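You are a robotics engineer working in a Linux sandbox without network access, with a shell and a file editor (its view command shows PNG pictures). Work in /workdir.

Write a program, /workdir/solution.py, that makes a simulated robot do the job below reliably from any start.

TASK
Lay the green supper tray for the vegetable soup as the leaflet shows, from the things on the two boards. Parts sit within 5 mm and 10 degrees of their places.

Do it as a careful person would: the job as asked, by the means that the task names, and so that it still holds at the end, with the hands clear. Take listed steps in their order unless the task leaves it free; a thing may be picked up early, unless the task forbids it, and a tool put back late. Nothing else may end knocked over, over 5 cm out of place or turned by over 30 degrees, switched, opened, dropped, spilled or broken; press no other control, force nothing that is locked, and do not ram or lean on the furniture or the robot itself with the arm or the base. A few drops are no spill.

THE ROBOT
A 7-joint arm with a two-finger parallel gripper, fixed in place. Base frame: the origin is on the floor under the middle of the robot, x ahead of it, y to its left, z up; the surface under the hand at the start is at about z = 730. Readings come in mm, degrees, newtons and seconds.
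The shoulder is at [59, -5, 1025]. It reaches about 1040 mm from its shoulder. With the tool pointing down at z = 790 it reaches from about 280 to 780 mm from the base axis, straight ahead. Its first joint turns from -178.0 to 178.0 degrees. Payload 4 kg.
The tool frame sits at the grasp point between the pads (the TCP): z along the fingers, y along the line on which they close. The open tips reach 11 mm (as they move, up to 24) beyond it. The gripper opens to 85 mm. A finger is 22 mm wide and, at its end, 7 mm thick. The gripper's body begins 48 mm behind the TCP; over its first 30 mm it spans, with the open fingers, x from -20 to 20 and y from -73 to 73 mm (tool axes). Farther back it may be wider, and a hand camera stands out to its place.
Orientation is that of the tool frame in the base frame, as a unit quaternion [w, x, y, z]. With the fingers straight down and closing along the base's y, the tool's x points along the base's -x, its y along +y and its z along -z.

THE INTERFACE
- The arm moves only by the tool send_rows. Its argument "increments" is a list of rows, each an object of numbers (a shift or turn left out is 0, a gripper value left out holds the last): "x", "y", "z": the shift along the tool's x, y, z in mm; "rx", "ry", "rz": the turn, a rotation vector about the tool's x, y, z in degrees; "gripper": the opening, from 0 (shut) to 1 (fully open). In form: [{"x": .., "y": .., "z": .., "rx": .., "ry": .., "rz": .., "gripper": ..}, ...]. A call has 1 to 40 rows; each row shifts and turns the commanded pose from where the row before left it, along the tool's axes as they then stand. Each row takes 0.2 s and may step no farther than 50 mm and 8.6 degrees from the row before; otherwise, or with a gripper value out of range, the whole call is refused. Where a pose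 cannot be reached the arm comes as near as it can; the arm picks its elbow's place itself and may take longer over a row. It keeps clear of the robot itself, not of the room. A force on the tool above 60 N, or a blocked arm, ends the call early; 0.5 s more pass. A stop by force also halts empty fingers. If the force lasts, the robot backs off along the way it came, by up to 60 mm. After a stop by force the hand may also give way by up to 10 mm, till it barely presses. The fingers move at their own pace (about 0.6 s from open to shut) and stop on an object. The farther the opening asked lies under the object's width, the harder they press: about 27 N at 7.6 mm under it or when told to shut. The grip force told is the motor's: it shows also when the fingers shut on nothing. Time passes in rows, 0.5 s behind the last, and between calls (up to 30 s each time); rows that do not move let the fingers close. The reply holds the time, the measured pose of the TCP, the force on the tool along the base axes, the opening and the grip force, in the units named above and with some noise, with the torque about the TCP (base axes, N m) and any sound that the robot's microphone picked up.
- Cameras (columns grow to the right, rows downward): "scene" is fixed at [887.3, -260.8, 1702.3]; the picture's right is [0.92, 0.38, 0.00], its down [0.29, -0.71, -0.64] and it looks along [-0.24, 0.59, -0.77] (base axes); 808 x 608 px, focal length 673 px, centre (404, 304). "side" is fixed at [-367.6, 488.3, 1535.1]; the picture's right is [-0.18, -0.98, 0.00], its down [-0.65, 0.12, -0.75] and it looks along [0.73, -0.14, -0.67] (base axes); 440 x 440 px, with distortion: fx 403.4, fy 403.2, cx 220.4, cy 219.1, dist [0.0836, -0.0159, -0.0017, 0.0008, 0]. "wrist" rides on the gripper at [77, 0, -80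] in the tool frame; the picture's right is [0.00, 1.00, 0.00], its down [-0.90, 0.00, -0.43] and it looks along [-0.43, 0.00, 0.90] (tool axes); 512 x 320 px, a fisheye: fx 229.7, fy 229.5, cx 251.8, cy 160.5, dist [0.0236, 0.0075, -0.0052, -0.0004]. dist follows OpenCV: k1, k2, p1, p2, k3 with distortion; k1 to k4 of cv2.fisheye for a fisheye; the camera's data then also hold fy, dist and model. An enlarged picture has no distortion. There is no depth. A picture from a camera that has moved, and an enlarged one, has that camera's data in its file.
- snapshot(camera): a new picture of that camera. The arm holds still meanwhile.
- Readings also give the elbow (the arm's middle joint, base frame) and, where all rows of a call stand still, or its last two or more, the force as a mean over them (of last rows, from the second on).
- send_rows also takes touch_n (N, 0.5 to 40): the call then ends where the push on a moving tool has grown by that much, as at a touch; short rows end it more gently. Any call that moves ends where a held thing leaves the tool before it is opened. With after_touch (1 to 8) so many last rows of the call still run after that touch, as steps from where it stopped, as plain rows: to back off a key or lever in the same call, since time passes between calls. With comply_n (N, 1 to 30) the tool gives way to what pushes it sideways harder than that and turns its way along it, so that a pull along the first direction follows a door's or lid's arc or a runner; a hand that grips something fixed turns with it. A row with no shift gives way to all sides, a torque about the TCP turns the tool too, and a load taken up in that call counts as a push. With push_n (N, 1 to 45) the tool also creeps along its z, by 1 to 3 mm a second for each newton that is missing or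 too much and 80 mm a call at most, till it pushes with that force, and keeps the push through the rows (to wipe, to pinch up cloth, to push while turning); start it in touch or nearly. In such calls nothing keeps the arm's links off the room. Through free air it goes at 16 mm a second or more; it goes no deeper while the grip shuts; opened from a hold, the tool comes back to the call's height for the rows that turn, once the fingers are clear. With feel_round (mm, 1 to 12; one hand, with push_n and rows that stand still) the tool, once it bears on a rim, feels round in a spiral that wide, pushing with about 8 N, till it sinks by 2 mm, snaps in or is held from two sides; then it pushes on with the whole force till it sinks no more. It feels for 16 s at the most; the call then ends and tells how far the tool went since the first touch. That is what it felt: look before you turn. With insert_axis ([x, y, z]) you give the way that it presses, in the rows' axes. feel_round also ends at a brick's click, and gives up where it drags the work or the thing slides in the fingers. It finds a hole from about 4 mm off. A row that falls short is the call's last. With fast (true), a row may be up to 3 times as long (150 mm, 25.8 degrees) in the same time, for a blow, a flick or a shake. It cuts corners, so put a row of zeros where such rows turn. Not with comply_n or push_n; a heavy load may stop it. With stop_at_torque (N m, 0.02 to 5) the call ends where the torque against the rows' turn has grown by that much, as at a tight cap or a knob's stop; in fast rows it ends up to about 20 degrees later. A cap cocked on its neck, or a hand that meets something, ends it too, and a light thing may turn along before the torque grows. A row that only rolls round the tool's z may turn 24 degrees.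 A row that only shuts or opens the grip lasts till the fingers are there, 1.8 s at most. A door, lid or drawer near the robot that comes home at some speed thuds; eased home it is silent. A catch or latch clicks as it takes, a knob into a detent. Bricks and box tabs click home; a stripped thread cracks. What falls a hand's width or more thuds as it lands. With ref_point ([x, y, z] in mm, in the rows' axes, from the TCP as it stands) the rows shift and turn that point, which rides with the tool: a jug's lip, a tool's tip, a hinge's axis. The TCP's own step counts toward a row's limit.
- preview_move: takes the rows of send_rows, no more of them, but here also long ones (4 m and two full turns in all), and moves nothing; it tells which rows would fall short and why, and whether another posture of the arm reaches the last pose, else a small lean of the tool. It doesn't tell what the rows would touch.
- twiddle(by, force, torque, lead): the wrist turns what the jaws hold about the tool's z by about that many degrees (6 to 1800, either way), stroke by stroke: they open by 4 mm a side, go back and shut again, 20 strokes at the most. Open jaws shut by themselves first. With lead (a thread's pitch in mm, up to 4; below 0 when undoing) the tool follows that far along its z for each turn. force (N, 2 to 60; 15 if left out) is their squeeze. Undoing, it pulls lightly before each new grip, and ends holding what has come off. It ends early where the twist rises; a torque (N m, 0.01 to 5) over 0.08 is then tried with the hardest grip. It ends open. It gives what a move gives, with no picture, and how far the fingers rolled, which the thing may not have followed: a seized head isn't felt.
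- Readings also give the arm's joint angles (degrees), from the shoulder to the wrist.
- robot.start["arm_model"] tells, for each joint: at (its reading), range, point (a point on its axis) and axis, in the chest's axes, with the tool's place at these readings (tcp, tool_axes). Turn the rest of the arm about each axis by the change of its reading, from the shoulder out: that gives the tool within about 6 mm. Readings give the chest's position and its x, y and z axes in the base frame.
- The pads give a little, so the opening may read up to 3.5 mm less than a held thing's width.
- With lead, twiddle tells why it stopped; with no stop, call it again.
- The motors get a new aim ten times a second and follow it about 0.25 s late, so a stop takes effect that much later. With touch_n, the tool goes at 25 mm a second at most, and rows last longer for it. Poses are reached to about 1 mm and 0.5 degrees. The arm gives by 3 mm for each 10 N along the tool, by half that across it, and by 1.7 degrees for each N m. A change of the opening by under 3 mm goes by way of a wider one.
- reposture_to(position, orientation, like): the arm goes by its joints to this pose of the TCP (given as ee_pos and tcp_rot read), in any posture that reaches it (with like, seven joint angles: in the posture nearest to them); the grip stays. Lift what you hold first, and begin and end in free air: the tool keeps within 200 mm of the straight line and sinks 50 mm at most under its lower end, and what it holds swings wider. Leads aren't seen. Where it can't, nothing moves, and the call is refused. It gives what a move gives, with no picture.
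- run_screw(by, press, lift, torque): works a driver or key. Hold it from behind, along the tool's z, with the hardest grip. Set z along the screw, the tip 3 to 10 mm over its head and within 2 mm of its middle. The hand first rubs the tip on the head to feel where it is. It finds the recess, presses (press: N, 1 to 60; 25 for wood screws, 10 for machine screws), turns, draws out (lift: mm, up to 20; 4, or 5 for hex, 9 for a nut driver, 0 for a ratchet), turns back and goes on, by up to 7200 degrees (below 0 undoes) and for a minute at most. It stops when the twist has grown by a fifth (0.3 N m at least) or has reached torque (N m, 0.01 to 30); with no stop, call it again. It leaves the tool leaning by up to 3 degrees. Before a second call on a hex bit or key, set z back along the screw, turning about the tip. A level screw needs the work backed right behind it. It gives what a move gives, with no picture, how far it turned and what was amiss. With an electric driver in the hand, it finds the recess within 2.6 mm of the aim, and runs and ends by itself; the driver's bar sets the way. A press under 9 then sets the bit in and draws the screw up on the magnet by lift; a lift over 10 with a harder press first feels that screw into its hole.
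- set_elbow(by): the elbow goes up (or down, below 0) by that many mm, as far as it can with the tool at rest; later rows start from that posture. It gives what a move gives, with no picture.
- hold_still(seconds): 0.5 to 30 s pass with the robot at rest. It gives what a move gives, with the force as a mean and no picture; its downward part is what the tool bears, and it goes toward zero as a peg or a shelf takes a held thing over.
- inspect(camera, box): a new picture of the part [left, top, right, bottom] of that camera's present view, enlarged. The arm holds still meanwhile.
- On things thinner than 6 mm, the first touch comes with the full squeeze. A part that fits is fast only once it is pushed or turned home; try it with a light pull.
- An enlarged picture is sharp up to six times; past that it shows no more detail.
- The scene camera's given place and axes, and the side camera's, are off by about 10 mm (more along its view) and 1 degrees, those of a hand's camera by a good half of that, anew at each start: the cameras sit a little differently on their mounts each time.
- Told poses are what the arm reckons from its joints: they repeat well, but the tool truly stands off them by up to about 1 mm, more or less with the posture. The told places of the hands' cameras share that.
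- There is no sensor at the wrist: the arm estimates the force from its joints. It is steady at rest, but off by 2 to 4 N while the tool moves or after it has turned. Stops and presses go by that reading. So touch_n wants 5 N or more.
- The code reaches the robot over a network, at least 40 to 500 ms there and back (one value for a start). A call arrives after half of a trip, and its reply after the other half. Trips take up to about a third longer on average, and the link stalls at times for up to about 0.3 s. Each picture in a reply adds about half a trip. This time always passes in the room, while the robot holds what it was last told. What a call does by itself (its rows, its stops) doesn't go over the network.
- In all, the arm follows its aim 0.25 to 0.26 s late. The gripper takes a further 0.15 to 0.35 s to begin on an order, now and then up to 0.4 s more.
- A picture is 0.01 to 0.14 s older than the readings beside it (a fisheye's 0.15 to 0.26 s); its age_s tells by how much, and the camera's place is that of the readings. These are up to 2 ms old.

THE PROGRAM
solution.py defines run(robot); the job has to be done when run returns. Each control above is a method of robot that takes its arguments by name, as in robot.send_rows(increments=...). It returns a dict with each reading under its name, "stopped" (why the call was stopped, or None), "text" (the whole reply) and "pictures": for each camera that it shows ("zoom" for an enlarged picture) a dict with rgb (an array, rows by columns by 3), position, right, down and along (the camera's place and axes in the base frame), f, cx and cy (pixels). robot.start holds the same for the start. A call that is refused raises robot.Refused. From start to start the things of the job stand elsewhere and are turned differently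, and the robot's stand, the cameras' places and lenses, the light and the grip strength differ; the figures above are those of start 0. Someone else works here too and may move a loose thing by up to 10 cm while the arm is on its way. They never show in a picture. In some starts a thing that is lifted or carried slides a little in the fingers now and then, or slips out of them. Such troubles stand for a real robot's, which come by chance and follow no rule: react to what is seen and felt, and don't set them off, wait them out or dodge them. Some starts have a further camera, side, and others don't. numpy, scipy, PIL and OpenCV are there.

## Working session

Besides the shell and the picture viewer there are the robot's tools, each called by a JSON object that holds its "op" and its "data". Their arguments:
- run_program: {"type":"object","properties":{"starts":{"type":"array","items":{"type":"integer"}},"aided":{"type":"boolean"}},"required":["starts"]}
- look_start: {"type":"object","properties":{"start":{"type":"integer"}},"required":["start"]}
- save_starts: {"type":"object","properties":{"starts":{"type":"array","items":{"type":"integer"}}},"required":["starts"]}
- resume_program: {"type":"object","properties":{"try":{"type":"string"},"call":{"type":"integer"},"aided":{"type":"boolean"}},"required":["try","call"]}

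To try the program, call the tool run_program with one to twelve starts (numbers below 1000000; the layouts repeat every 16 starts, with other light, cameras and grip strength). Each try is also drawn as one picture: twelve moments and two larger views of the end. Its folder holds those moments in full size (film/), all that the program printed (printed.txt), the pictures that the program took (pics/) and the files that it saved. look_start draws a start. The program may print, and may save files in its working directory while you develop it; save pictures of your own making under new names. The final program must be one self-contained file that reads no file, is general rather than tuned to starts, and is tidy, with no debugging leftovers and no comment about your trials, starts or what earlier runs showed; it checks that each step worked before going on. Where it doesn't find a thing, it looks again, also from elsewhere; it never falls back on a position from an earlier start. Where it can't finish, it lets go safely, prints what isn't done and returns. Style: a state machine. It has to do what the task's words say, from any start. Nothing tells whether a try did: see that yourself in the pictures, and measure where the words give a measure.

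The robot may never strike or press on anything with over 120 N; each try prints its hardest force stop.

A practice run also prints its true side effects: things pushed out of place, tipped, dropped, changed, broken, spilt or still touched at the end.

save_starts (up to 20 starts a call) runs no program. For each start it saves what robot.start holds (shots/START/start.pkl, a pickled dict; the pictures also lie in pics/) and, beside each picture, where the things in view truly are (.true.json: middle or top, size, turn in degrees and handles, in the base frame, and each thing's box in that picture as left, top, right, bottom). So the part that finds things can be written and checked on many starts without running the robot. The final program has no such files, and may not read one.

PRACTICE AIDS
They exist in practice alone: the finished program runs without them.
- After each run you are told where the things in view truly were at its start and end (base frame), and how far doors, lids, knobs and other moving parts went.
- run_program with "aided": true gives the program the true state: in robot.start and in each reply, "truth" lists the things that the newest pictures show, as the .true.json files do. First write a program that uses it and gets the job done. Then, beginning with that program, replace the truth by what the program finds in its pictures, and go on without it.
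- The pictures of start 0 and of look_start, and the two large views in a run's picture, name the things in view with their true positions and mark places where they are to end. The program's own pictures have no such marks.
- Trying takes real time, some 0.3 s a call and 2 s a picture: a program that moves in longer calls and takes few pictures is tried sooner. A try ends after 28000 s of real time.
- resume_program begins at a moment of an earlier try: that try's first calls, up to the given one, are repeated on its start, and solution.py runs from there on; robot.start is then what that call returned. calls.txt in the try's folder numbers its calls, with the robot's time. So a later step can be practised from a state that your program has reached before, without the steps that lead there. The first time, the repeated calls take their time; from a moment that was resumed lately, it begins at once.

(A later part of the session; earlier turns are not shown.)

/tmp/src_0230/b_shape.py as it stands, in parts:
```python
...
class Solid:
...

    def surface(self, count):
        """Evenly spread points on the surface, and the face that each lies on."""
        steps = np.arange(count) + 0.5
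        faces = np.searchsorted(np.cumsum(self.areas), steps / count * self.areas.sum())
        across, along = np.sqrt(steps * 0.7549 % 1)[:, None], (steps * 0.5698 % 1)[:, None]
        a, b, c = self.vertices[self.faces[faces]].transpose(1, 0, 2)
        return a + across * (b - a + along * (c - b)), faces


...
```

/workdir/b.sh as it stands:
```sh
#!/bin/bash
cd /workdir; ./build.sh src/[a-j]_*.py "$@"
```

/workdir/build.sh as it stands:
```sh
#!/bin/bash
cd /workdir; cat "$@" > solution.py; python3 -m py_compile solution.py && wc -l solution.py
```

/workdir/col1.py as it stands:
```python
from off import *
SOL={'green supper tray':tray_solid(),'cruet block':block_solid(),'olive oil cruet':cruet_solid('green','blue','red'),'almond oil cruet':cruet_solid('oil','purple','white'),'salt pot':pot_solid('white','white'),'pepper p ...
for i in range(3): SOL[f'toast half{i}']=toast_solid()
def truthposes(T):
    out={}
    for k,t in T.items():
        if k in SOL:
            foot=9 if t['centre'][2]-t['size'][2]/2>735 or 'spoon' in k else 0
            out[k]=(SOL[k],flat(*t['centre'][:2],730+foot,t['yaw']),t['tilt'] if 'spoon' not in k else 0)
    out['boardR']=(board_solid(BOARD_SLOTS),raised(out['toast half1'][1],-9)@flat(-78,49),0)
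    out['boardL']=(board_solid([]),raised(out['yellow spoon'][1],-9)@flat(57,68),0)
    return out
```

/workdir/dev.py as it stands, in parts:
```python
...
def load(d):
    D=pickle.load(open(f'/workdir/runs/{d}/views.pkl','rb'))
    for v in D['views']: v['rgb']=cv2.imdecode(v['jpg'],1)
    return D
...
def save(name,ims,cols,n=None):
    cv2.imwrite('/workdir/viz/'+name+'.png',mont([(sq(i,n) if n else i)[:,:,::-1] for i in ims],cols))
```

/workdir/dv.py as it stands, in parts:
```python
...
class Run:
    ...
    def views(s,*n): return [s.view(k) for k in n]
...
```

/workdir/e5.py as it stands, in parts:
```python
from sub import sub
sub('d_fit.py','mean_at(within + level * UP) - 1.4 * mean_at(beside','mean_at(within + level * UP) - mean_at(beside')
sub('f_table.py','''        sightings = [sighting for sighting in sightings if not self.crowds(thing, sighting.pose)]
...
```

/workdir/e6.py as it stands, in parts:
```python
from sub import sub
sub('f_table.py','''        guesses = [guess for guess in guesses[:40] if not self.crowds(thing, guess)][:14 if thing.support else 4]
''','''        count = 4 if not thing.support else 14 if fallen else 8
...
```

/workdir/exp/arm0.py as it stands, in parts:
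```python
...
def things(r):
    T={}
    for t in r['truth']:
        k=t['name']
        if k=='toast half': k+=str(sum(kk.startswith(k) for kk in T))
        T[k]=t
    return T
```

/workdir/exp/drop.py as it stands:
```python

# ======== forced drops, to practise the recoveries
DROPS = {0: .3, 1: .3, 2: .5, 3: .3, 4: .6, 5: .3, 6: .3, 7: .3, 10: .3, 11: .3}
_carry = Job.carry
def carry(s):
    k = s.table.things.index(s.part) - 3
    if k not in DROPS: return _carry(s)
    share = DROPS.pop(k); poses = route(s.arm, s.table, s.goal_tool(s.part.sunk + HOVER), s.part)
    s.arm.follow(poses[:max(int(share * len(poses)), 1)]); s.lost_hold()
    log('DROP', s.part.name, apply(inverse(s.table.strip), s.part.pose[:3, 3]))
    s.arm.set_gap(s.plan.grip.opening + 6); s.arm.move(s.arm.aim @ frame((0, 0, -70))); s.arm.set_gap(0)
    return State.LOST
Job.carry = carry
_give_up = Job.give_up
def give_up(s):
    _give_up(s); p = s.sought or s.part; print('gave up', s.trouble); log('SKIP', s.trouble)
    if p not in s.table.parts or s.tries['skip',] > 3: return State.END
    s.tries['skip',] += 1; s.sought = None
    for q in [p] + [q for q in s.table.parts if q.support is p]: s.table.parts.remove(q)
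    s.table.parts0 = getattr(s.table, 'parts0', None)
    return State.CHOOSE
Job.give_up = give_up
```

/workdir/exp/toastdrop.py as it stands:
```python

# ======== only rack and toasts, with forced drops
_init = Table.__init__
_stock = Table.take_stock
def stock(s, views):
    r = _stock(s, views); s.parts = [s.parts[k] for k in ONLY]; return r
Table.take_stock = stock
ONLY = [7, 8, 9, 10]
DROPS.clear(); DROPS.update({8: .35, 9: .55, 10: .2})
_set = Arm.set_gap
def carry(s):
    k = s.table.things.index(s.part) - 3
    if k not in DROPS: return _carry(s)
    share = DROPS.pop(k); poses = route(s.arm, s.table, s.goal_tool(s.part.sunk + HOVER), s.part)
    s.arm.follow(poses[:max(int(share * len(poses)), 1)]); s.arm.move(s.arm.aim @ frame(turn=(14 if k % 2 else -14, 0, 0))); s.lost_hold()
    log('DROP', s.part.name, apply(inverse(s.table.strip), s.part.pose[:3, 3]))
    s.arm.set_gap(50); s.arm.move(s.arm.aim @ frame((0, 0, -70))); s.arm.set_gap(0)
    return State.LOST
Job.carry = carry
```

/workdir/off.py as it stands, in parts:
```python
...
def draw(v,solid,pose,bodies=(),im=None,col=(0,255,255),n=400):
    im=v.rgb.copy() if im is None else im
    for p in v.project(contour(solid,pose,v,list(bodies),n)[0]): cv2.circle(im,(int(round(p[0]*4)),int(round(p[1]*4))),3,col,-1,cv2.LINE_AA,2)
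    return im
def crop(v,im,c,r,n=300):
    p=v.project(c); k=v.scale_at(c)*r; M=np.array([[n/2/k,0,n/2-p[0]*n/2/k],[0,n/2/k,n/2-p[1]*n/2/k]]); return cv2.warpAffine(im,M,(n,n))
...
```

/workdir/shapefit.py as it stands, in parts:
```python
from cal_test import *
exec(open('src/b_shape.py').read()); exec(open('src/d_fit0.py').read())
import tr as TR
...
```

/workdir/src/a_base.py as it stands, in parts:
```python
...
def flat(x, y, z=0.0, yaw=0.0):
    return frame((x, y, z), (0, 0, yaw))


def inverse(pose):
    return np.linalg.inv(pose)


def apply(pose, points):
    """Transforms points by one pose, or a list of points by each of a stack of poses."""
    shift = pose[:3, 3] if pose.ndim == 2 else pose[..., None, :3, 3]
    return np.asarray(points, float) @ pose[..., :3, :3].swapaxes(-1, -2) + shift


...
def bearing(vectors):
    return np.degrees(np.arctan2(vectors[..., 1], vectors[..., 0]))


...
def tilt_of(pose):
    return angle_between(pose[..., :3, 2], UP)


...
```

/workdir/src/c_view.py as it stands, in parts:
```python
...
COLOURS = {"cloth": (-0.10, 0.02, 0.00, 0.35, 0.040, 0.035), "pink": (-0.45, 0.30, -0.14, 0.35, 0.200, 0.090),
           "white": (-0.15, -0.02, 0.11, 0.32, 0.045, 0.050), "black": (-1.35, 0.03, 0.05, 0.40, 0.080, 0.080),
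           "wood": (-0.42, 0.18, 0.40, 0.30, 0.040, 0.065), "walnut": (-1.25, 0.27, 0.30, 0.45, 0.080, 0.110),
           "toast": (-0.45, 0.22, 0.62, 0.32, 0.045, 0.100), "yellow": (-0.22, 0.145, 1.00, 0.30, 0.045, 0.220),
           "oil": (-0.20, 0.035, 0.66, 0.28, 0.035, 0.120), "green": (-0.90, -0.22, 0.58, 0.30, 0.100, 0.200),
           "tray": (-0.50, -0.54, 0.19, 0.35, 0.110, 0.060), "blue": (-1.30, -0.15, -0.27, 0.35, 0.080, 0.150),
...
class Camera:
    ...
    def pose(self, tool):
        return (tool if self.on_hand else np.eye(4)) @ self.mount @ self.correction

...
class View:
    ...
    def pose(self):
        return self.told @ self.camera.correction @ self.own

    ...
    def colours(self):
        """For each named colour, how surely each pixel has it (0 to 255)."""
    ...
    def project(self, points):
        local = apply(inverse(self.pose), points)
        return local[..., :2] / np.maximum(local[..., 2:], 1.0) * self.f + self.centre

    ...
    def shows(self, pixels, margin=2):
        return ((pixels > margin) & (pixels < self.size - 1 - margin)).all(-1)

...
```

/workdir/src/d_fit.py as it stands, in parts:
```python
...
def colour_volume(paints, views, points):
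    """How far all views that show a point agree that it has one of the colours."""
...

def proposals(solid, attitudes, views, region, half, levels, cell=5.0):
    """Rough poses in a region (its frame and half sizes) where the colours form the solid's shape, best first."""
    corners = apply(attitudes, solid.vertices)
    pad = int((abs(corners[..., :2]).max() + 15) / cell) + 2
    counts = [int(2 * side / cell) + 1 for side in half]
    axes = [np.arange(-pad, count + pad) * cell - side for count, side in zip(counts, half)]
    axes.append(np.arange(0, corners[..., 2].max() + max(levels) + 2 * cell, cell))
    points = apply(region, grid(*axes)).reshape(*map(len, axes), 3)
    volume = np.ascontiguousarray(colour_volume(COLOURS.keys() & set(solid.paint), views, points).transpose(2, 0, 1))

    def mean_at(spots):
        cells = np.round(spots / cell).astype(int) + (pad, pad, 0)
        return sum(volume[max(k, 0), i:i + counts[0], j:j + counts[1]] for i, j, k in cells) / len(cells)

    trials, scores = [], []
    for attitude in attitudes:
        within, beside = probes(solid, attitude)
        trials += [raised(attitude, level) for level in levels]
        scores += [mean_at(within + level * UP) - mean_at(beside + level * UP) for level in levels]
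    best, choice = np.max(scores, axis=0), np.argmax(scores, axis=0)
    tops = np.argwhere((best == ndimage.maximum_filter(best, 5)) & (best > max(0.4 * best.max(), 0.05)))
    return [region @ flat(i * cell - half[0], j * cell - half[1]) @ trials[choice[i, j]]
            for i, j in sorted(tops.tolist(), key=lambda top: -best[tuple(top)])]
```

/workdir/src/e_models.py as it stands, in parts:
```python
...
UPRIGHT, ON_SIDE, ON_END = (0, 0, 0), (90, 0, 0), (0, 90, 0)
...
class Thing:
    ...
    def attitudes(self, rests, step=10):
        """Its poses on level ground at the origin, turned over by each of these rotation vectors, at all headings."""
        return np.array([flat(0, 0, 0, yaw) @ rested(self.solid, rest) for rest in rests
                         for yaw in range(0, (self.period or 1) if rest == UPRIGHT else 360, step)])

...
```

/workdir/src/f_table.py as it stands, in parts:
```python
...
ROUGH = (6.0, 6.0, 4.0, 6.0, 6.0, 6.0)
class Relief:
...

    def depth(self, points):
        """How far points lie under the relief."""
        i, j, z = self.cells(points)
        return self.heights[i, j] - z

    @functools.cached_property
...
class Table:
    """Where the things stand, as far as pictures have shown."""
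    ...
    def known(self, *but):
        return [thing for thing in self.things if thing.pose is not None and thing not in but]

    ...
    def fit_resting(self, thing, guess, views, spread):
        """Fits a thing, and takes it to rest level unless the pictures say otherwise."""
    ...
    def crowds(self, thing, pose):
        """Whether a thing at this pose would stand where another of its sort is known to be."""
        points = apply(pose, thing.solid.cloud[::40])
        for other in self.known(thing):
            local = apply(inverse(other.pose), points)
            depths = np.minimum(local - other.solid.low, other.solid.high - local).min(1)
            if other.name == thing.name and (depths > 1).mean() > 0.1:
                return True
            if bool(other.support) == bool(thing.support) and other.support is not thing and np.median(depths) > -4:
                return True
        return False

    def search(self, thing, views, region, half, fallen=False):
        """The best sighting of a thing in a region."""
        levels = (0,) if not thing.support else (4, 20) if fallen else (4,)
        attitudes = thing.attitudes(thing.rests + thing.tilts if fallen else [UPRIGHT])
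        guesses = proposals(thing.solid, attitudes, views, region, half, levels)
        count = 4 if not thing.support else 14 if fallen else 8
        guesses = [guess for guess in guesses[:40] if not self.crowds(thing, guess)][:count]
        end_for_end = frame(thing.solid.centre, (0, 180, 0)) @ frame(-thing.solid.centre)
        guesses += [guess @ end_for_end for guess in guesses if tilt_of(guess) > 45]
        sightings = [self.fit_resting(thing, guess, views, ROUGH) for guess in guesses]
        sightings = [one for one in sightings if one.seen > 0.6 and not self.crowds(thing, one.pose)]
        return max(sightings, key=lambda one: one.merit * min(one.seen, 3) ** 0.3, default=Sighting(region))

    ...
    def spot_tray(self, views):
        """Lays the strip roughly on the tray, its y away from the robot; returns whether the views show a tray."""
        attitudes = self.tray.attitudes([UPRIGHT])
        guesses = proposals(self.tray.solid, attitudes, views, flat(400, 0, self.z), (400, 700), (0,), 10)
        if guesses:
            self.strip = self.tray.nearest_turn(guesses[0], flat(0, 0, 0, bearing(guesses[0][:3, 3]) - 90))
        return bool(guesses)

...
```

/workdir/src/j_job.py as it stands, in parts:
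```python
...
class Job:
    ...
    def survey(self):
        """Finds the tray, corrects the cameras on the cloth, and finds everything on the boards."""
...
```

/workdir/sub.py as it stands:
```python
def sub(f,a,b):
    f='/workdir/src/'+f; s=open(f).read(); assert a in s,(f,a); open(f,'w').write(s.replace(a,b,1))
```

View /workdir/viz/t.png

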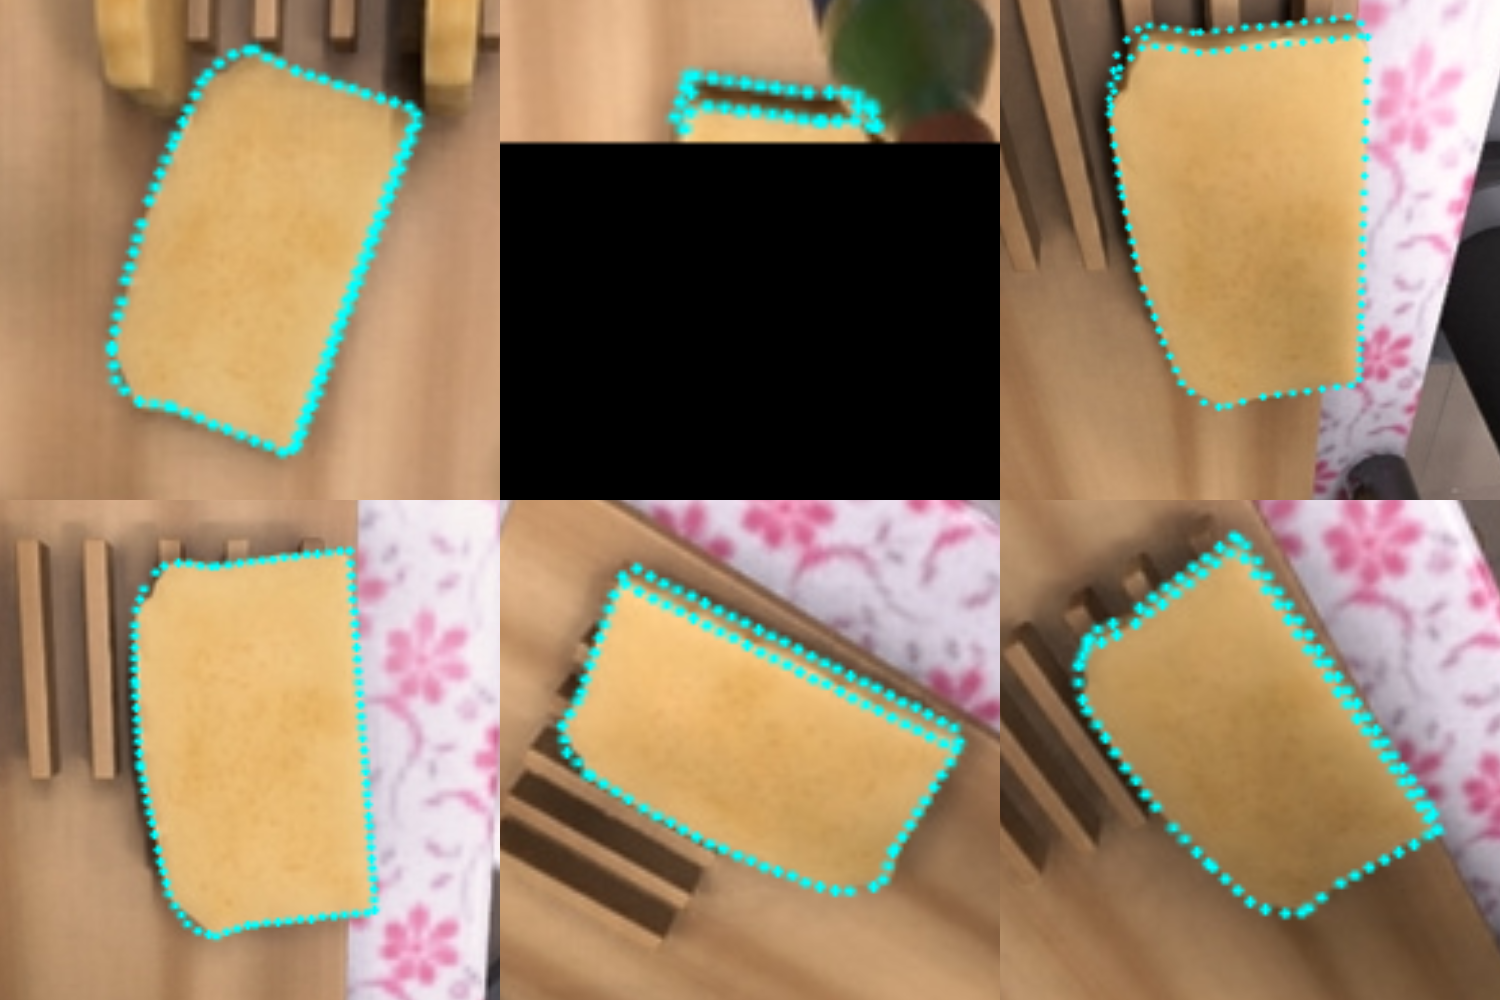

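```bash
cd /workdir && cat det4.py; cat ev2.py; time python3 det4.py 2>&1 | tail -20
```

```text
from col1 import *
NAME={'tray':'green supper tray','saucer':'yellow saucer','bowl':'yellow bowl','spoon':'yellow spoon'}
def err(t,pose,P):
    ks=[k for k in P if k.startswith({'toast':'toast half'}.get(t.name,NAME.get(t.name,t.name)))]
    c=lambda p: apply(p,t.solid.centre); k=min(ks,key=lambda k:np.linalg.norm(c(P[k][1])-c(pose)))
    return c(pose)-c(P[k][1]),wrap(bearing(pose[:3,0])-bearing(P[k][1][:3,0]),t.period or .01),P[k][2]
if __name__=='__main__':
  for s in map(int,sys.argv[1:]):
    V,T,z,arm=survey(s); P=truthposes(T); F=P['green supper tray'][1]; tb=Table(z); t0=time.time(); tb.strip=flat(*F[:2,3],z,bearing(F[:3,0]))@flat(12,-15,0,4)
    ok=tb.take_stock(V)
    print(s,ok,np.round(apply(inverse(F),tb.strip[:3,3])[:2]),round(bearing(tb.strip[:3,0])),' '.join('--' if t.pose is None else f"{np.hypot(*err(t,t.pose,P)[0][:2]):.0f},{abs(err(t,t.pose,P)[1]):.0f}" for t in tb.things),[round(apply(inverse(F),b.centre)[0]) for b in tb.boards if b.pose is not None],round(time.time()-t0),flush=True)
    pickle.dump([t.pose for t in tb.things],open(f'/tmp/poses{s}.pkl','wb'))
# track every part in inspect/verify/review view groups against the truth
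from hold_eval import *
out=collections.defaultdict(list)
for d in sys.argv[1:]:
    r=Run(d)
    for ns in groups(r,('inspect','verify','review')):
        R=r.R[ns[0]]; V=r.views(*ns); tb=r.table(ns[0]); p=tb.things[R['part']]
        ch=[p]
        if R['state']=='verify':
            while ch[0].support: ch.insert(0,ch[0].support)
        if R['state']=='review': ch=[tb.tray]+tb.parts
        for t in ch:
            tc=true_c(r,ns,t,t.centre)
            if tc is None or np.linalg.norm(tc-t.centre)>15: continue
            s=tb.fit_resting(t,t.pose,V,LOOSE); e=apply(s.pose,t.solid.centre)-tc-(0,0,tb.z-730)
            out[t.name,bool(tb.riders(t))].append(np.r_[e,tilt_of(s.pose),s.merit])
            if abs(e).max()>3.6 or tilt_of(s.pose)>3 or s.merit<.3: print(d,ns,R['state'],t.name,len(tb.riders(t)),e,round(tilt_of(s.pose),1),round(s.merit,2))
for k,v in out.items():
    v=np.array(v); print(k,len(v),'mean',v[:,:4].mean(0),'std',v[:,:4].std(0),'merit',np.percentile(v[:,4]*100,[0,5,50]))
real	0m0.382s
user	0m0.475s
sys	0m0.026s
```

```bash
cd /workdir && (python3 det4.py 16 17 18 19 20 21 22 23 > /tmp/a.txt 2>&1 & python3 det4.py 24 25 26 27 28 29 30 31 > /tmp/b.txt 2>&1; wait; cat /tmp/a.txt /tmp/b.txt)
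```

```text
16 True [ -0. -14.] -44 1,0 3,0 1,0 1,0 1,0 0,0 1,0 1,0 1,0 1,0 1,0 1,0 1,0 1,0 1,0 [-328, 327] 46
17 True [-14.  13.] -88 1,0 2,0 1,0 0,0 1,0 0,0 1,0 0,0 1,0 1,0 1,0 1,0 1,0 0,0 0,0 [-378, 334] 43
18 True [-10.   0.] -91 1,0 1,0 1,0 1,0 1,0 0,0 1,0 2,0 1,0 1,0 0,0 0,0 1,0 1,0 0,0 [-363, 332] 48
19 True [ 5. -8.] -46 1,0 2,0 1,0 0,0 1,0 1,0 0,0 1,0 1,0 1,0 1,0 1,0 1,0 0,0 1,0 [-322, 336] 44
20 True [2. 1.] -45 1,0 2,0 1,0 1,0 0,0 1,0 1,0 1,0 0,0 0,0 1,0 1,0 0,0 1,0 0,0 [-325, 330] 47
21 True [-5.  9.] -48 2,1 4,0 2,0 2,0 3,0 4,0 3,0 2,0 2,0 2,0 2,0 2,0 3,1 2,1 3,0 [-346, 329] 56
22 True [-5.  0.] -44 1,0 2,0 1,0 0,0 0,0 1,0 1,0 1,0 1,0 0,0 0,0 0,0 1,0 1,0 1,0 [-337, 322] 46
23 True [-6. 14.] -46 2,0 3,0 2,0 2,1 2,0 1,0 1,0 1,0 2,0 1,0 1,0 1,0 1,0 2,0 1,0 [-345, 325] 41
24 True [  1. -17.] -44 1,0 2,0 0,0 0,0 1,0 1,0 0,0 1,0 2,0 1,0 1,0 0,0 1,0 0,0 0,0 [-336, 339] 43
25 True [ 0. -2.] -44 1,0 2,0 1,0 2,0 1,0 2,0 2,0 1,0 2,0 2,0 1,0 1,0 2,0 1,0 0,0 [-344, 347] 47
26 True [-5. 10.] -91 1,0 2,0 0,0 0,0 1,0 1,0 0,0 1,0 0,0 0,0 0,0 0,0 0,0 1,0 1,0 [-339, 324] 42
27 True [-1.  4.] -44 1,0 3,0 1,0 1,0 1,0 2,0 2,0 1,0 0,0 1,0 0,0 2,0 1,0 1,0 1,0 [-334, 332] 46
28 True [-7.  7.] -44 1,0 2,0 0,0 1,0 1,0 1,0 2,0 1,0 1,0 1,0 1,0 0,0 0,0 1,0 1,0 [-346, 324] 48
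29 True [-4. 20.] -91 2,0 3,0 1,0 1,0 0,0 1,0 1,0 1,0 1,0 2,0 1,0 1,0 2,0 29,89 1,0 [-330, 319] 42
30 True [0. 2.] -44 1,0 3,0 1,0 0,0 0,0 0,0 0,0 0,0 2,0 1,0 1,0 1,0 1,0 1,0 1,0 [-327, 328] 47
31 True [ 6. -0.] -48 2,0 3,0 1,0 1,0 1,0 1,0 0,0 2,0 1,0 1,0 0,0 1,0 0,0 1,0 2,0 [-337, 354] 51
```

```bash
cd /workdir && python3 ev2.py 015_start33 015_start34 015_start35 015_start37 015_start38 015_start40 2>&1 | tail -50
```

```text
015_start33 [211] review toast rack 3 [-2.5 -0.1 -0.7] 9.2 0.43
015_start34 [17, 18, 19] inspect cruet block 0 [-0.3 -0.3  0.2] 4.7 0.8
015_start34 [206, 207, 208] review toast rack 3 [-0.9  0.4 -0.3] 0.0 0.29
015_start34 [209] review toast rack 3 [ 0.2  0.6 -0.3] 0.0 0.18
015_start37 [44, 45, 46] verify tray 2 [ 0.7 -3.8 -0.2] 0.2 0.53
015_start37 [182, 183, 184] verify toast rack 3 [-1.3  0.5 -0.2] 0.1 0.29
015_start37 [204] review toast rack 3 [-1.  -0.5  0.5] 0.2 0.23
015_start37 [247, 248, 249] verify tray 9 [-4.6  0.  -0.3] 0.0 0.41
015_start37 [297, 298, 299] inspect pepper pot 0 [-1.1  4.2 -5. ] 2.1 0.42
015_start37 [348, 349, 350] review toast rack 3 [-0.6 -0.3 -0.3] 0.0 0.3
015_start37 [351] review toast 0 [-0.8 -1.1  2.5] 3.7 0.75
015_start37 [351] review toast 0 [-3.  -3.1  3.2] 9.3 0.62
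015_start38 [230, 231, 232] inspect toast 0 [-1.9 -1.5  1.3] 3.3 0.52
015_start38 [329] review toast rack 3 [ 0.4  2.6 -0.3] 0.1 0.21
015_start40 [219] review toast rack 3 [-8.5 -5.6 -0.7] 0.0 0.31
('cruet block', False) 15 mean [-0.5  0.2 -0.4  0.5] std [0.9 0.9 0.4 1.1] merit [70.7 70.8 75.2]
('tray', True) 91 mean [-0.1  0.6 -0.5  0.2] std [1.2 1.1 0.2 0.1] merit [36.2 44.4 50. ]
('salt pot', False) 28 mean [-0.6 -0.   0.6  0.1] std [0.7 0.8 0.7 0.1] merit [53.3 54.4 74.7]
('cruet block', True) 40 mean [-0.3  0.2 -0.7  0.2] std [0.8 1.  0.3 0.1] merit [48.2 55.6 64.4]
('pepper pot', False) 28 mean [-0.2  0.3  0.1  0.3] std [0.9 1.1 1.  0.5] merit [38.2 39.8 45.4]
('olive oil cruet', False) 26 mean [-0.4 -0.1 -0.3  0.2] std [0.8 0.7 0.3 0.1] merit [38.9 39.5 49. ]
('almond oil cruet', False) 26 mean [-0.5  0.2 -0.3  0.2] std [0.8 0.9 0.3 0.1] merit [50.8 53.5 58.4]
('saucer', False) 12 mean [-0.4 -0.2 -1.3  0.4] std [0.5 0.6 0.5 0.2] merit [62.1 62.9 66.7]
('bowl', False) 22 mean [-0.5  0.2 -0.3  0.1] std [0.8 0.8 0.4 0.1] merit [33.8 34.4 42.4]
('saucer', True) 17 mean [-0.2 -0.6 -1.8  0.1] std [0.6 0.7 0.3 0.1] merit [41.9 48.  58.2]
('toast rack', False) 13 mean [-0.6  0.3 -0.2  0.1] std [0.9 0.5 0.5 0. ] merit [43.9 46.5 52. ]
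('toast', False) 78 mean [-0.1  0.3 -0.5  0.4] std [0.8 0.9 0.7 1.2] merit [35.  42.9 53.1]
('toast rack', True) 32 mean [-0.8  0.  -0.4  0.3] std [1.6 1.3 0.3 1.6] merit [17.9 22.2 42.9]
('spoon', False) 23 mean [-0.8 -0.1  1.9  0.2] std [0.6 0.7 0.3 0.1] merit [64.2 69.9 75.4]
```

```bash
cd /workdir && cat > t2.py <<'EOF'
from det4 import *
s=29
V,T,z,arm=survey(s); P=truthposes(T); F=P['green supper tray'][1]; tb=Table(z); tb.strip=flat(*F[:2,3],z,bearing(F[:3,0]))
for t,p in zip(tb.things,pickle.load(open(f'/tmp/poses{s}.pkl','rb'))): t.pose=p
for t in tb.things[11:14]: print(apply(inverse(tb.strip),t.centre),bearing((inverse(tb.strip)@t.pose)[:3,0]),tilt_of(t.pose))
p=tb.things[13]; bad=p.pose; p.pose=None
G=proposals(p.solid,p.attitudes([UPRIGHT]),V,tb.strip@flat(0,50),(600,240),(4,))
for g in G[:12]:
    r=tb.fit_resting(p,g,V,ROUGH)
    print(apply(inverse(tb.strip),g[:3,3]),bearing((inverse(tb.strip)@g)[:3,0]).round(),tb.crowds(p,g),'->',apply(inverse(tb.strip),r.pose[:3,3]),f'{r.support:.2f} {r.fill:.2f} {r.seen:.1f}',tb.crowds(p,r.pose))
c=apply(bad,p.solid.centre)
VV=[v for v in V if v.shows(v.project(c))][:6]
save('t',[crop(v,draw(v,p.solid,bad,n=100),c,110,300) for v in VV]+[crop(v,np.dstack([v.colours['toast'],v.colours['wood'],v.colours['yellow']]),c,110,300) for v in VV],len(VV),300)
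EOF
python3 t2.py
```

```text
[396.8828828   11.74566927  37.45954343] -0.2063904049491597 0.18111212258063053
[396.59073445 -59.31493295  37.22050036] -0.4810777573901582 0.19674423902688748
[367.90159035 -24.76467155  36.49739547] -89.34802770145802 13.637496977663938
[395.  10.   4.] 0.0 True -> [396.83108554  11.82546914   8.76054142] 0.55 0.72 5.2 True
[395. -60.   4.] 0.0 True -> [396.47954741 -59.27051787   8.4841016 ] 0.55 0.59 5.2 True
[430. -25.   4.] 80.0 False -> [426.92058478 -25.35259203   8.59001342] 0.17 0.37 3.6 True
[370. -25.   4.] 80.0 False -> [366.12506549 -22.3480036    9.02670157] 0.17 0.50 4.0 False
[395. -25.   4.] 170.0 False -> [396.89441643 -23.85215687   8.84931765] 0.50 0.58 4.0 False
```

View /workdir/viz/t.png

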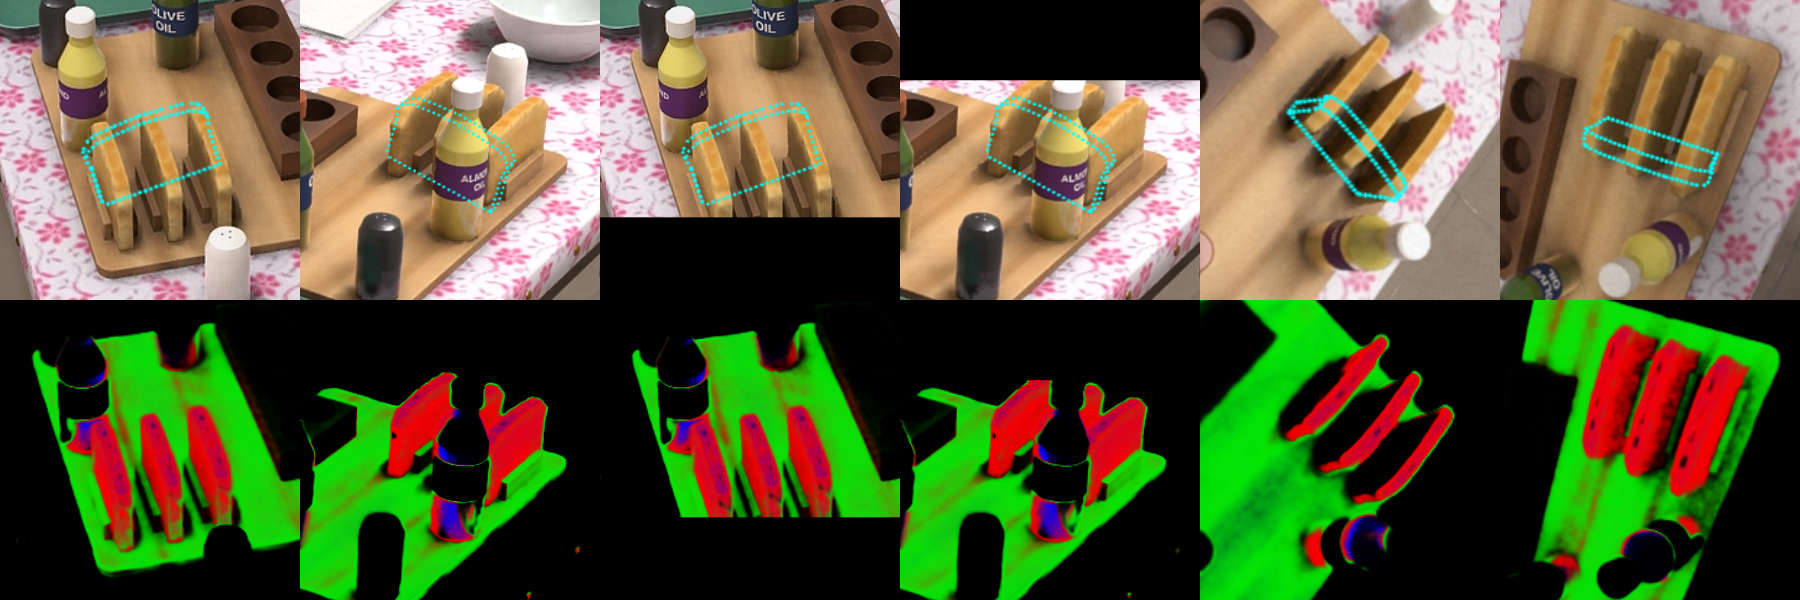

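```bash
cd /workdir && cat > ed.py <<'EOF'
from sub import sub
sub('d_fit.py','''def proposals(solid, attitudes, views, region, half, levels, cell=5.0):
    """Rough poses in a region (its frame and half sizes) where the colours form the solid's shape, best first."""''','''def proposals(solid, attitudes, views, region, half, levels, taken=(), cell=5.0):
    """Rough poses, best first, where the colours form the solid's shape in a region, apart from poses that are taken."""''')
sub('d_fit.py','''    volume = np.ascontiguousarray(colour_volume(COLOURS.keys() & set(solid.paint), views, points).transpose(2, 0, 1))
''','''    volume = colour_volume(views[0].colours.keys() & set(solid.paint), views, points)
    for pose in taken:
        volume[solid.depth(apply(inverse(pose), points)) > -9] = 0
    volume = np.ascontiguousarray(volume.transpose(2, 0, 1))
''')
sub('d_fit.py','"""Rough poses, best first, where the colours form the solid\'s shape in a region, apart from poses that are taken."""','"""Rough poses in a region, best first, where the colours form the solid\'s shape, besides the poses taken."""')
sub('b_shape.py','''    def surface(self, count):''','''    def depth(self, points):
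        """How far points lie within the box round the solid."""
        return np.minimum(points - self.low, self.high - points).min(-1)

    def surface(self, count):''')
sub('f_table.py','''            local = apply(inverse(other.pose), points)
            depths = np.minimum(local - other.solid.low, other.solid.high - local).min(1)
''','''            depths = other.solid.depth(apply(inverse(other.pose), points))
''')
sub('f_table.py','''        guesses = proposals(thing.solid, attitudes, views, region, half, levels)
''','''        taken = [other.pose for other in self.known(thing) if other.name == thing.name]
        guesses = proposals(thing.solid, attitudes, views, region, half, levels, taken)
''')
sub('f_table.py','(400, 700), (0,), 10)','(400, 700), (0,), cell=10)')
EOF
python3 ed.py; grep -n "COLOURS.keys" src/*.py;  (python3 det4.py 16 17 18 19 20 21 22 23 > /tmp/a.txt 2>&1 & python3 det4.py 24 25 26 27 28 29 30 31 > /tmp/b.txt 2>&1; wait; cat /tmp/a.txt /tmp/b.txt)
```

```text
16 True [ -0. -14.] -44 1,0 3,0 1,0 1,0 1,0 0,0 1,0 1,0 1,0 1,0 1,0 1,0 1,0 1,0 1,0 [-328, 327] 46
17 True [-14.  13.] -88 1,0 2,0 1,0 0,0 1,0 0,0 1,0 0,0 1,0 1,0 1,0 1,0 1,0 0,0 0,0 [-378, 334] 43
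18 True [-10.   0.] -91 1,0 1,0 1,0 1,0 1,0 0,0 1,0 2,0 1,0 1,0 0,0 0,0 1,0 1,0 0,0 [-363, 332] 42
19 True [ 5. -8.] -46 1,0 2,0 1,0 0,0 1,0 1,0 0,0 1,0 1,0 1,0 1,0 1,0 1,0 0,0 1,0 [-322, 336] 45
20 True [2. 1.] -45 1,0 2,0 1,0 1,0 0,0 1,0 1,0 1,0 0,0 0,0 1,0 1,0 0,0 1,0 0,0 [-325, 330] 40
21 True [-5.  9.] -48 2,1 4,0 2,0 2,0 3,0 4,0 3,0 2,0 2,0 2,0 2,0 2,0 3,1 2,1 3,0 [-346, 329] 46
22 True [-5.  0.] -44 1,0 2,0 1,0 0,0 0,0 1,0 1,0 1,0 1,0 0,0 0,0 0,0 1,0 1,0 1,0 [-337, 322] 38
23 True [-6. 14.] -46 2,0 3,0 2,0 2,1 2,0 1,0 1,0 1,0 2,0 1,0 1,0 1,0 1,0 2,0 1,0 [-345, 325] 45
24 True [  1. -17.] -44 1,0 2,0 0,0 0,0 1,0 1,0 0,0 1,0 2,0 1,0 1,0 0,0 1,0 0,0 0,0 [-336, 339] 47
25 True [ 0. -2.] -44 1,0 2,0 1,0 2,0 1,0 2,0 2,0 1,0 2,0 2,0 1,0 1,0 2,0 1,0 0,0 [-344, 347] 46
26 True [-5. 10.] -91 1,0 2,0 0,0 0,0 1,0 1,0 0,0 1,0 0,0 0,0 0,0 0,0 0,0 1,0 1,0 [-339, 324] 42
27 True [-1.  4.] -44 1,0 3,0 1,0 1,0 1,0 2,0 2,0 1,0 0,0 1,0 0,0 2,0 1,0 1,0 1,0 [-334, 332] 39
28 True [-7.  7.] -44 1,0 2,0 0,0 1,0 1,0 1,0 2,0 1,0 1,0 1,0 1,0 0,0 0,0 1,0 1,0 [-346, 324] 44
29 True [-4. 20.] -91 2,0 3,0 1,0 1,0 0,0 1,0 1,0 1,0 1,0 2,0 1,0 1,0 2,0 1,0 1,0 [-330, 319] 47
30 True [0. 2.] -44 1,0 3,0 1,0 0,0 0,0 0,0 0,0 0,0 2,0 1,0 1,0 1,0 1,0 1,0 1,0 [-327, 328] 40
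31 True [ 6. -0.] -48 2,0 3,0 1,0 1,0 1,0 1,0 0,0 2,0 1,0 1,0 0,0 1,0 0,0 1,0 2,0 [-337, 354] 45
```

```bash
cd /workdir && sed -i 's/14 if k % 2 else -14/20 if k % 2 else -20/; s/DROPS.update({8: .35, 9: .55, 10: .2})/DROPS.update({8: .5, 9: .35, 10: .6})/' exp/toastdrop.py && ./b.sh exp/devtail.py exp/drop.py exp/toastdrop.py
```

```text
1877 solution.py
```

{"op": "run_program", "data": {"starts": [44], "aided": true}}

```text
start 44: the program ran to its end; ended at 622 s after 392 calls; force stops 0; side effects: tray toast on the floor; picture: runs/018_start44/film.png
truly, at the start (base frame, mm): green supper tray middle [474.0, 269.0, 738.0], turned -48.0 degrees; cruet block middle [806.0, 156.0, 750.0], turned -145.0 degrees; olive oil cruet middle [753.0, 275.0, 788.0], turned -157.0 degrees; salt pot middle [668.0, -96.0, 760.0], turned -6.0 degrees; pepper pot middle [630.0, 108.0, 769.0], turned 117.0 degrees; almond oil cruet middle [759.0, -170.0, 788.0], turned 179.0 degrees; yellow saucer middle [166.0, 637.0, 749.0], turned -76.0 degrees; yellow bowl middle [413.0, 602.0, 757.0], turned 59.0 degrees; toast rack middle [282.0, 434.0, 754.0], turned -60.0 degrees; toast half middle [711.0, -64.0, 768.0], turned -45.0 degrees; toast half middle [736.0, -39.0, 768.0], turned -45.0 degrees; toast half middle [762.0, -13.0, 768.0], turned -45.0 degrees; yellow spoon middle [146.0, 497.0, 750.0], turned -38.0 degrees; beech board middle [716.0, 51.0, 742.0], turned -45.0 degrees
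truly, at the end (base frame, mm): green supper tray middle [474.0, 269.0, 738.0], turned -48.0 degrees; cruet block middle [806.0, 156.0, 750.0], turned -145.0 degrees; olive oil cruet middle [753.0, 275.0, 788.0], turned -157.0 degrees; salt pot middle [668.0, -96.0, 760.0], turned -6.0 degrees; pepper pot middle [630.0, 108.0, 769.0], turned 117.0 degrees; almond oil cruet middle [759.0, -170.0, 788.0], turned 179.0 degrees; yellow saucer middle [166.0, 637.0, 749.0], turned -76.0 degrees; yellow bowl middle [413.0, 602.0, 757.0], turned 59.0 degrees; toast rack middle [518.0, 176.0, 749.0], turned -48.0 degrees; toast half middle [536.0, 193.0, 769.0], turned -48.0 degrees; toast half middle [549.0, -9.0, 5.0], turned -94.0 degrees; toast half middle [500.0, 159.0, 769.0], turned 132.0 degrees; yellow spoon middle [146.0, 497.0, 750.0], turned -38.0 degrees; bread slice middle [710.0, 438.0, 769.0]; bread plate middle [693.0, 432.0, 749.0], turned -45.0 degrees; bread slice middle [686.0, 470.0, 760.0]
gave up the toast was not found within reach
The tray is laid.
real 791 {'survey': 1, 'inspect': 10, 'grasp': 7, 'release': 4, 'lost': 3, 'search': 8, 'review': 1}
```

```bash
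cd /workdir; grep -n "^DROP\|=>\|search\|stopped" runs/018_start44/log.txt | grep -v "choose\|=> grasp LIFT\|=> carry ALIGN\|=> release\|=> lower RELEASE" | cut -c1-230 | sed -n 20,200p
```

```text
99:  => align ALIGN cpu 0.4 hold change [ 0.   0.  -0.4] [-0.   0.1  0.1] support TRUE err [ 0.8 -0.1 -0.6] yaw 0.2 tilt 0 TRUE err [-0.7 -0.7 -0.7] yaw -0.2 tilt 0
112:  => align LOWER cpu 0.5 hold change [ 0.2 -0.2 -0.4] [ 0. -0. -0.] support TRUE err [ 0.8 -0.1 -0.6] yaw 0.2 tilt 0 TRUE err [-0.2 -0.8 -0.8] yaw 0.3 tilt 0
114:    f 7 t77.0 z 30 err [ 0.2 -0.1  7.2] [-0.2 -0.  -0. ] F [-0.6, 1.0, -2.0] gap 51.8 j [-13  15  38   9] {'touch_n': 6} stopped in row 7: the force on the tool changed by as much as was aske 
129:  => verify CHOOSE cpu 0.4 offset [1.5 0.2] [ 1.5 -0.3  0.1] TRUE err [-0.3 -0.9 -1.1] yaw 0.2 tilt 0
144:  => inspect APPROACH cpu 1.0 cost 0.7 lean 0 strain 0.0 at [409.6 -81.5   9. ] tilt 0 grip [ 0.  0. 36.] TRUE err [ 0.8 -0.2 -0.9] yaw -0.1 tilt 0
152:  => approach GRASP cpu 0.2  TRUE err [ 0.1 -0.5 -0.9] yaw -0.1 tilt 0
165:  => lift CARRY cpu 0.3 hold change [-0.5 -0.2 -0.1] [ 0.3 -0.2  0.1] support  TRUE err [ 0.7 -1.  -0.6] yaw -0.3 tilt 0
168:DROP toast [ 267.2 -119.3   58.8]
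174:  => lost SEARCH cpu 0.0  
184:      search toast sup 0.52 fill 0.44 seen 5.0 [ 274.5 -114.5   28.9] tilt 0
191:  => search CHOOSE cpu 1.5  
206:  => inspect APPROACH cpu 1.0 cost 0.1 lean 0 strain 0.0 at [ 275.  -116.3   -0.1] tilt 0 grip [ 0.  0. 36.] TRUE err [-0.1 -0.7 -1. ] yaw 0.2 tilt 0
214:  => approach GRASP cpu 0.2  TRUE err [ 0.2 -0.4 -0.9] yaw 0.4 tilt 0
227:  => lift CARRY cpu 0.3 hold change [-0.6 -0.1  0.2] [ 0.4 -0.2  0.2] support  TRUE err [ 1.4 -0.7 -0.6] yaw -0.5 tilt 0
242:  => align ALIGN cpu 0.5 hold change [-0.6 -0.4 -0.1] [ 0.4  0.1 -0. ] support TRUE err [ 0.4 -0.1 -1.1] yaw 0.4 tilt 0 TRUE err [-0.3 -0.3 -0.9] yaw -0.5 tilt 0
252:      search toast rack sup 0.40 fill 0.51 seen 2.4 [103.3 -44.3  18.5] tilt 0
254:  => align LOWER cpu 1.4 hold change [-0.4 -0.2  0. ] [ 0.3  0.  -0. ] support TRUE err [-0.4 -0.6 -1. ] yaw 0.1 tilt 0 TRUE err [-0.4 -0.1 -0.8] yaw -0.5 tilt 0
256:    f 15 t147.0 z 70 err [-0.4  0.3  6.4] [ 0.1 -0.2  0.1] F [-2.0, 0.3, 0.3] gap 11.2 j [  2  -2  46 -68] {'touch_n': 6} stopped in row 15: the force on the tool changed by as much as was ask 
273:  => verify CHOOSE cpu 0.5 offset [0.9 0.4] [-0.8 -0.4  0. ] TRUE err [-0.  -0.4 -1.4] yaw -0.1 tilt 0
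288:  => inspect APPROACH cpu 1.0 cost 0.7 lean 15 strain 0.0 at [409.8 -10.1   8.9] tilt 0 grip [ 0.   0.  38.8] TRUE err [-0.5 -0.3 -0.9] yaw -0.2 tilt 0
296:  => approach GRASP cpu 0.2  TRUE err [-0.   0.3 -1. ] yaw 0.1 tilt 0
309:  => lift CARRY cpu 0.3 hold change [ 0.6  0.1 -0.1] [-0.7  0.   0.2] support  TRUE err [ 0.4  0.  -0.3] yaw -0.4 tilt 0
312:DROP toast [325.8  30.7  81.2]
318:  => lost SEARCH cpu 0.0  
328:      search toast sup 0.56 fill 0.75 seen 5.0 [309.5 -18.6  13.4] tilt 90
337:  => search CHOOSE cpu 1.6  
353:  => inspect APPROACH cpu 79.6 cost 24.7 lean 30 strain 0.0 at [283.3 -28.2  13.9] tilt 90 grip [14.  2. 28.] ASIDE [-232.2   34.4   55.8] 90 TRUE err [ 0.2 -1.  -0.6] yaw -0.3 tilt 90
360:  => approach GRASP cpu 0.2  TRUE err [-0.2 -0.6 -0.2] yaw -0.4 tilt 90
374:  => lift CARRY cpu 0.3 hold change [ 0.3 -0.4  0.2] [0.1 0.4 0. ] support  TRUE err [-0.8  0.2 -0.1] yaw -0.2 tilt 90
385:  => align LOWER cpu 0.2 hold change [ 0.2 -0.3  0.5] [-0.2  0.2 -0.1] support TRUE err [-0.3 -1.  -1.2] yaw 0.1 tilt 0 TRUE err [-0.2 -0.5 -0.7] yaw 34.8 tilt 90
387:    f 15 t285.4 z 53 err [0.2 0.6 7.5] [ 0.1 -0.1  0.3] F [1.2, 0.4, 2.8] gap 58.0 j [  -2 -119   61    6] {'touch_n': 6} stopped in row 15: the force on the tool changed by as much as was ask 
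399:  => verify CHOOSE cpu 0.2 offset [2.3 2.8] [ 1.   0.  -2.1] TRUE err [-0.5 -0.4 -0.4] yaw 5.8 tilt 87
410:  => inspect APPROACH cpu 1.2 cost 4.2 lean 57 strain 0.0 at [-231.1   35.7   54.6] tilt 87 grip [ 0.   0.  41.5] TRUE err [-0.9 -0.6 -0.6] yaw 0.4 tilt 87
417:  => approach GRASP cpu 0.1  TRUE err [-1.  -0.5 -0.1] yaw -0.5 tilt 87
430:  => lift CARRY cpu 0.3 hold change [ 0.1 -0.1 -0.4] [-0.5 -0.1 -0.2] support  TRUE err [-0.3 -1.  -0.9] yaw 2.8 tilt 87
445:  => align ALIGN cpu 0.5 hold change [-0.8  0.7 -0.1] [-0.1 -0.5  0.1] support TRUE err [-0.2 -0.7 -1.1] yaw 0.1 tilt 0 TRUE err [-0.  -0.7  0.7] yaw 0.3 tilt 1
455:      search toast rack sup 0.41 fill 0.46 seen 1.5 [104.5 -44.8  18.5] tilt 0
457:  => align LOWER cpu 1.1 hold change [-0.7  0.7  0. ] [ 0.  -0.3  0.1] support TRUE err [-0.1 -1.6 -1.1] yaw 0.2 tilt 0 TRUE err [-0.5 -0.8 -0.1] yaw 0.3 tilt 0
459:    f 15 t332.3 z 74 err [0.4 0.6 7.8] [ 0.2 -0.1 -0.2] F [0.6, -0.1, 0.7] gap 10.8 j [  24   28   31 -111] {'touch_n': 6} stopped in row 15: the force on the tool changed by as much as was ask 
477:  => verify CHOOSE cpu 0.5 offset [0.4 0.3] [ 0.4  0.1 -0.1] TRUE err [-1.6 -0.8 -1.9] yaw 0.1 tilt 0
491:  => inspect APPROACH cpu 1.3 cost 2.9 lean 15 strain 0.0 at [409.7 -45.2   9. ] tilt 0 grip [ 0.   0.  53.3] TRUE err [ 1.1  0.7 -0.9] yaw -0.1 tilt 0
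499:  => approach GRASP cpu 0.2  TRUE err [ 0.5  0.4 -0.9] yaw -0.1 tilt 0
512:  => lift CARRY cpu 0.3 hold change [-0.  -0.  -0.2] [-0.   0.3  0. ] support  TRUE err [ 0.7 -0.8 -0.4] yaw -0.4 tilt 0
515:DROP toast [ 234.1 -115.6   74.8]
521:  => lost SEARCH cpu 0.0  
531:      search toast sup 0.15 fill 0.08 seen 4.6 [222.2  67.7   2.4] tilt 92
552:      search toast sup 0.21 fill 0.27 seen 0.8 [-628.9   89.9   47.3] tilt 4
553:  => search SEARCH cpu 5.4  
563:      search toast sup 0.16 fill 0.18 seen 4.4 [132.1 -87.9  58.9] tilt 92
585:      search toast sup 0.27 fill 0.28 seen 1.9 [122.9 260.1  16.5] tilt 67
588:  => search CHOOSE cpu 6.0  
597:      search toast sup 0.00 fill 0.00 seen 0.0 [122.9 260.1  28.7] tilt 0
598:  => inspect SEARCH cpu 41.4  TRUE err [207.2 187.6 -23.1] yaw 78.4 tilt 0
608:      search toast sup 0.11 fill 0.11 seen 2.5 [103.6   1.1  57.3] tilt 92
629:      search toast sup 0.23 fill 0.36 seen 0.6 [-611.    83.3   68.4] tilt 91
631:  => search CHOOSE cpu 4.8  
640:      search toast sup 0.15 fill 0.16 seen 1.4 [-741.9  141.    50.4] tilt 92
641:  => inspect SEARCH cpu 1.2  TRUE err [-443.3  570.6   28.8] yaw 1.4 tilt 0
651:      search toast sup 0.17 fill 0.05 seen 2.3 [-343.7   88.1   29.2] tilt 38
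672:      search toast sup 0.25 fill 0.43 seen 0.7 [-638.7   92.7   51.4] tilt 1
674:  => search CHOOSE cpu 4.5  
683:      search toast sup 0.16 fill 0.18 seen 2.2 [-781.9  140.9   51.9] tilt 89
684:  => inspect SEARCH cpu 1.0  TRUE err [-456.8  596.6   11.8] yaw -14.4 tilt 0
694:      search toast sup 0.00 fill 0.00 seen 0.0 [-638.7   92.7   28.7] tilt 0
715:      search toast sup 0.21 fill 0.28 seen 0.7 [-635.2   91.3   37.7] tilt 0
716:  => search SEARCH cpu 4.4  
718:  => search GIVE_UP cpu 0.0  
721:  => give_up END cpu 0.0  
762:  => review END cpu 2.2 [1.8 0.6] [0.8 0.3] [1.2 0.7] 
```

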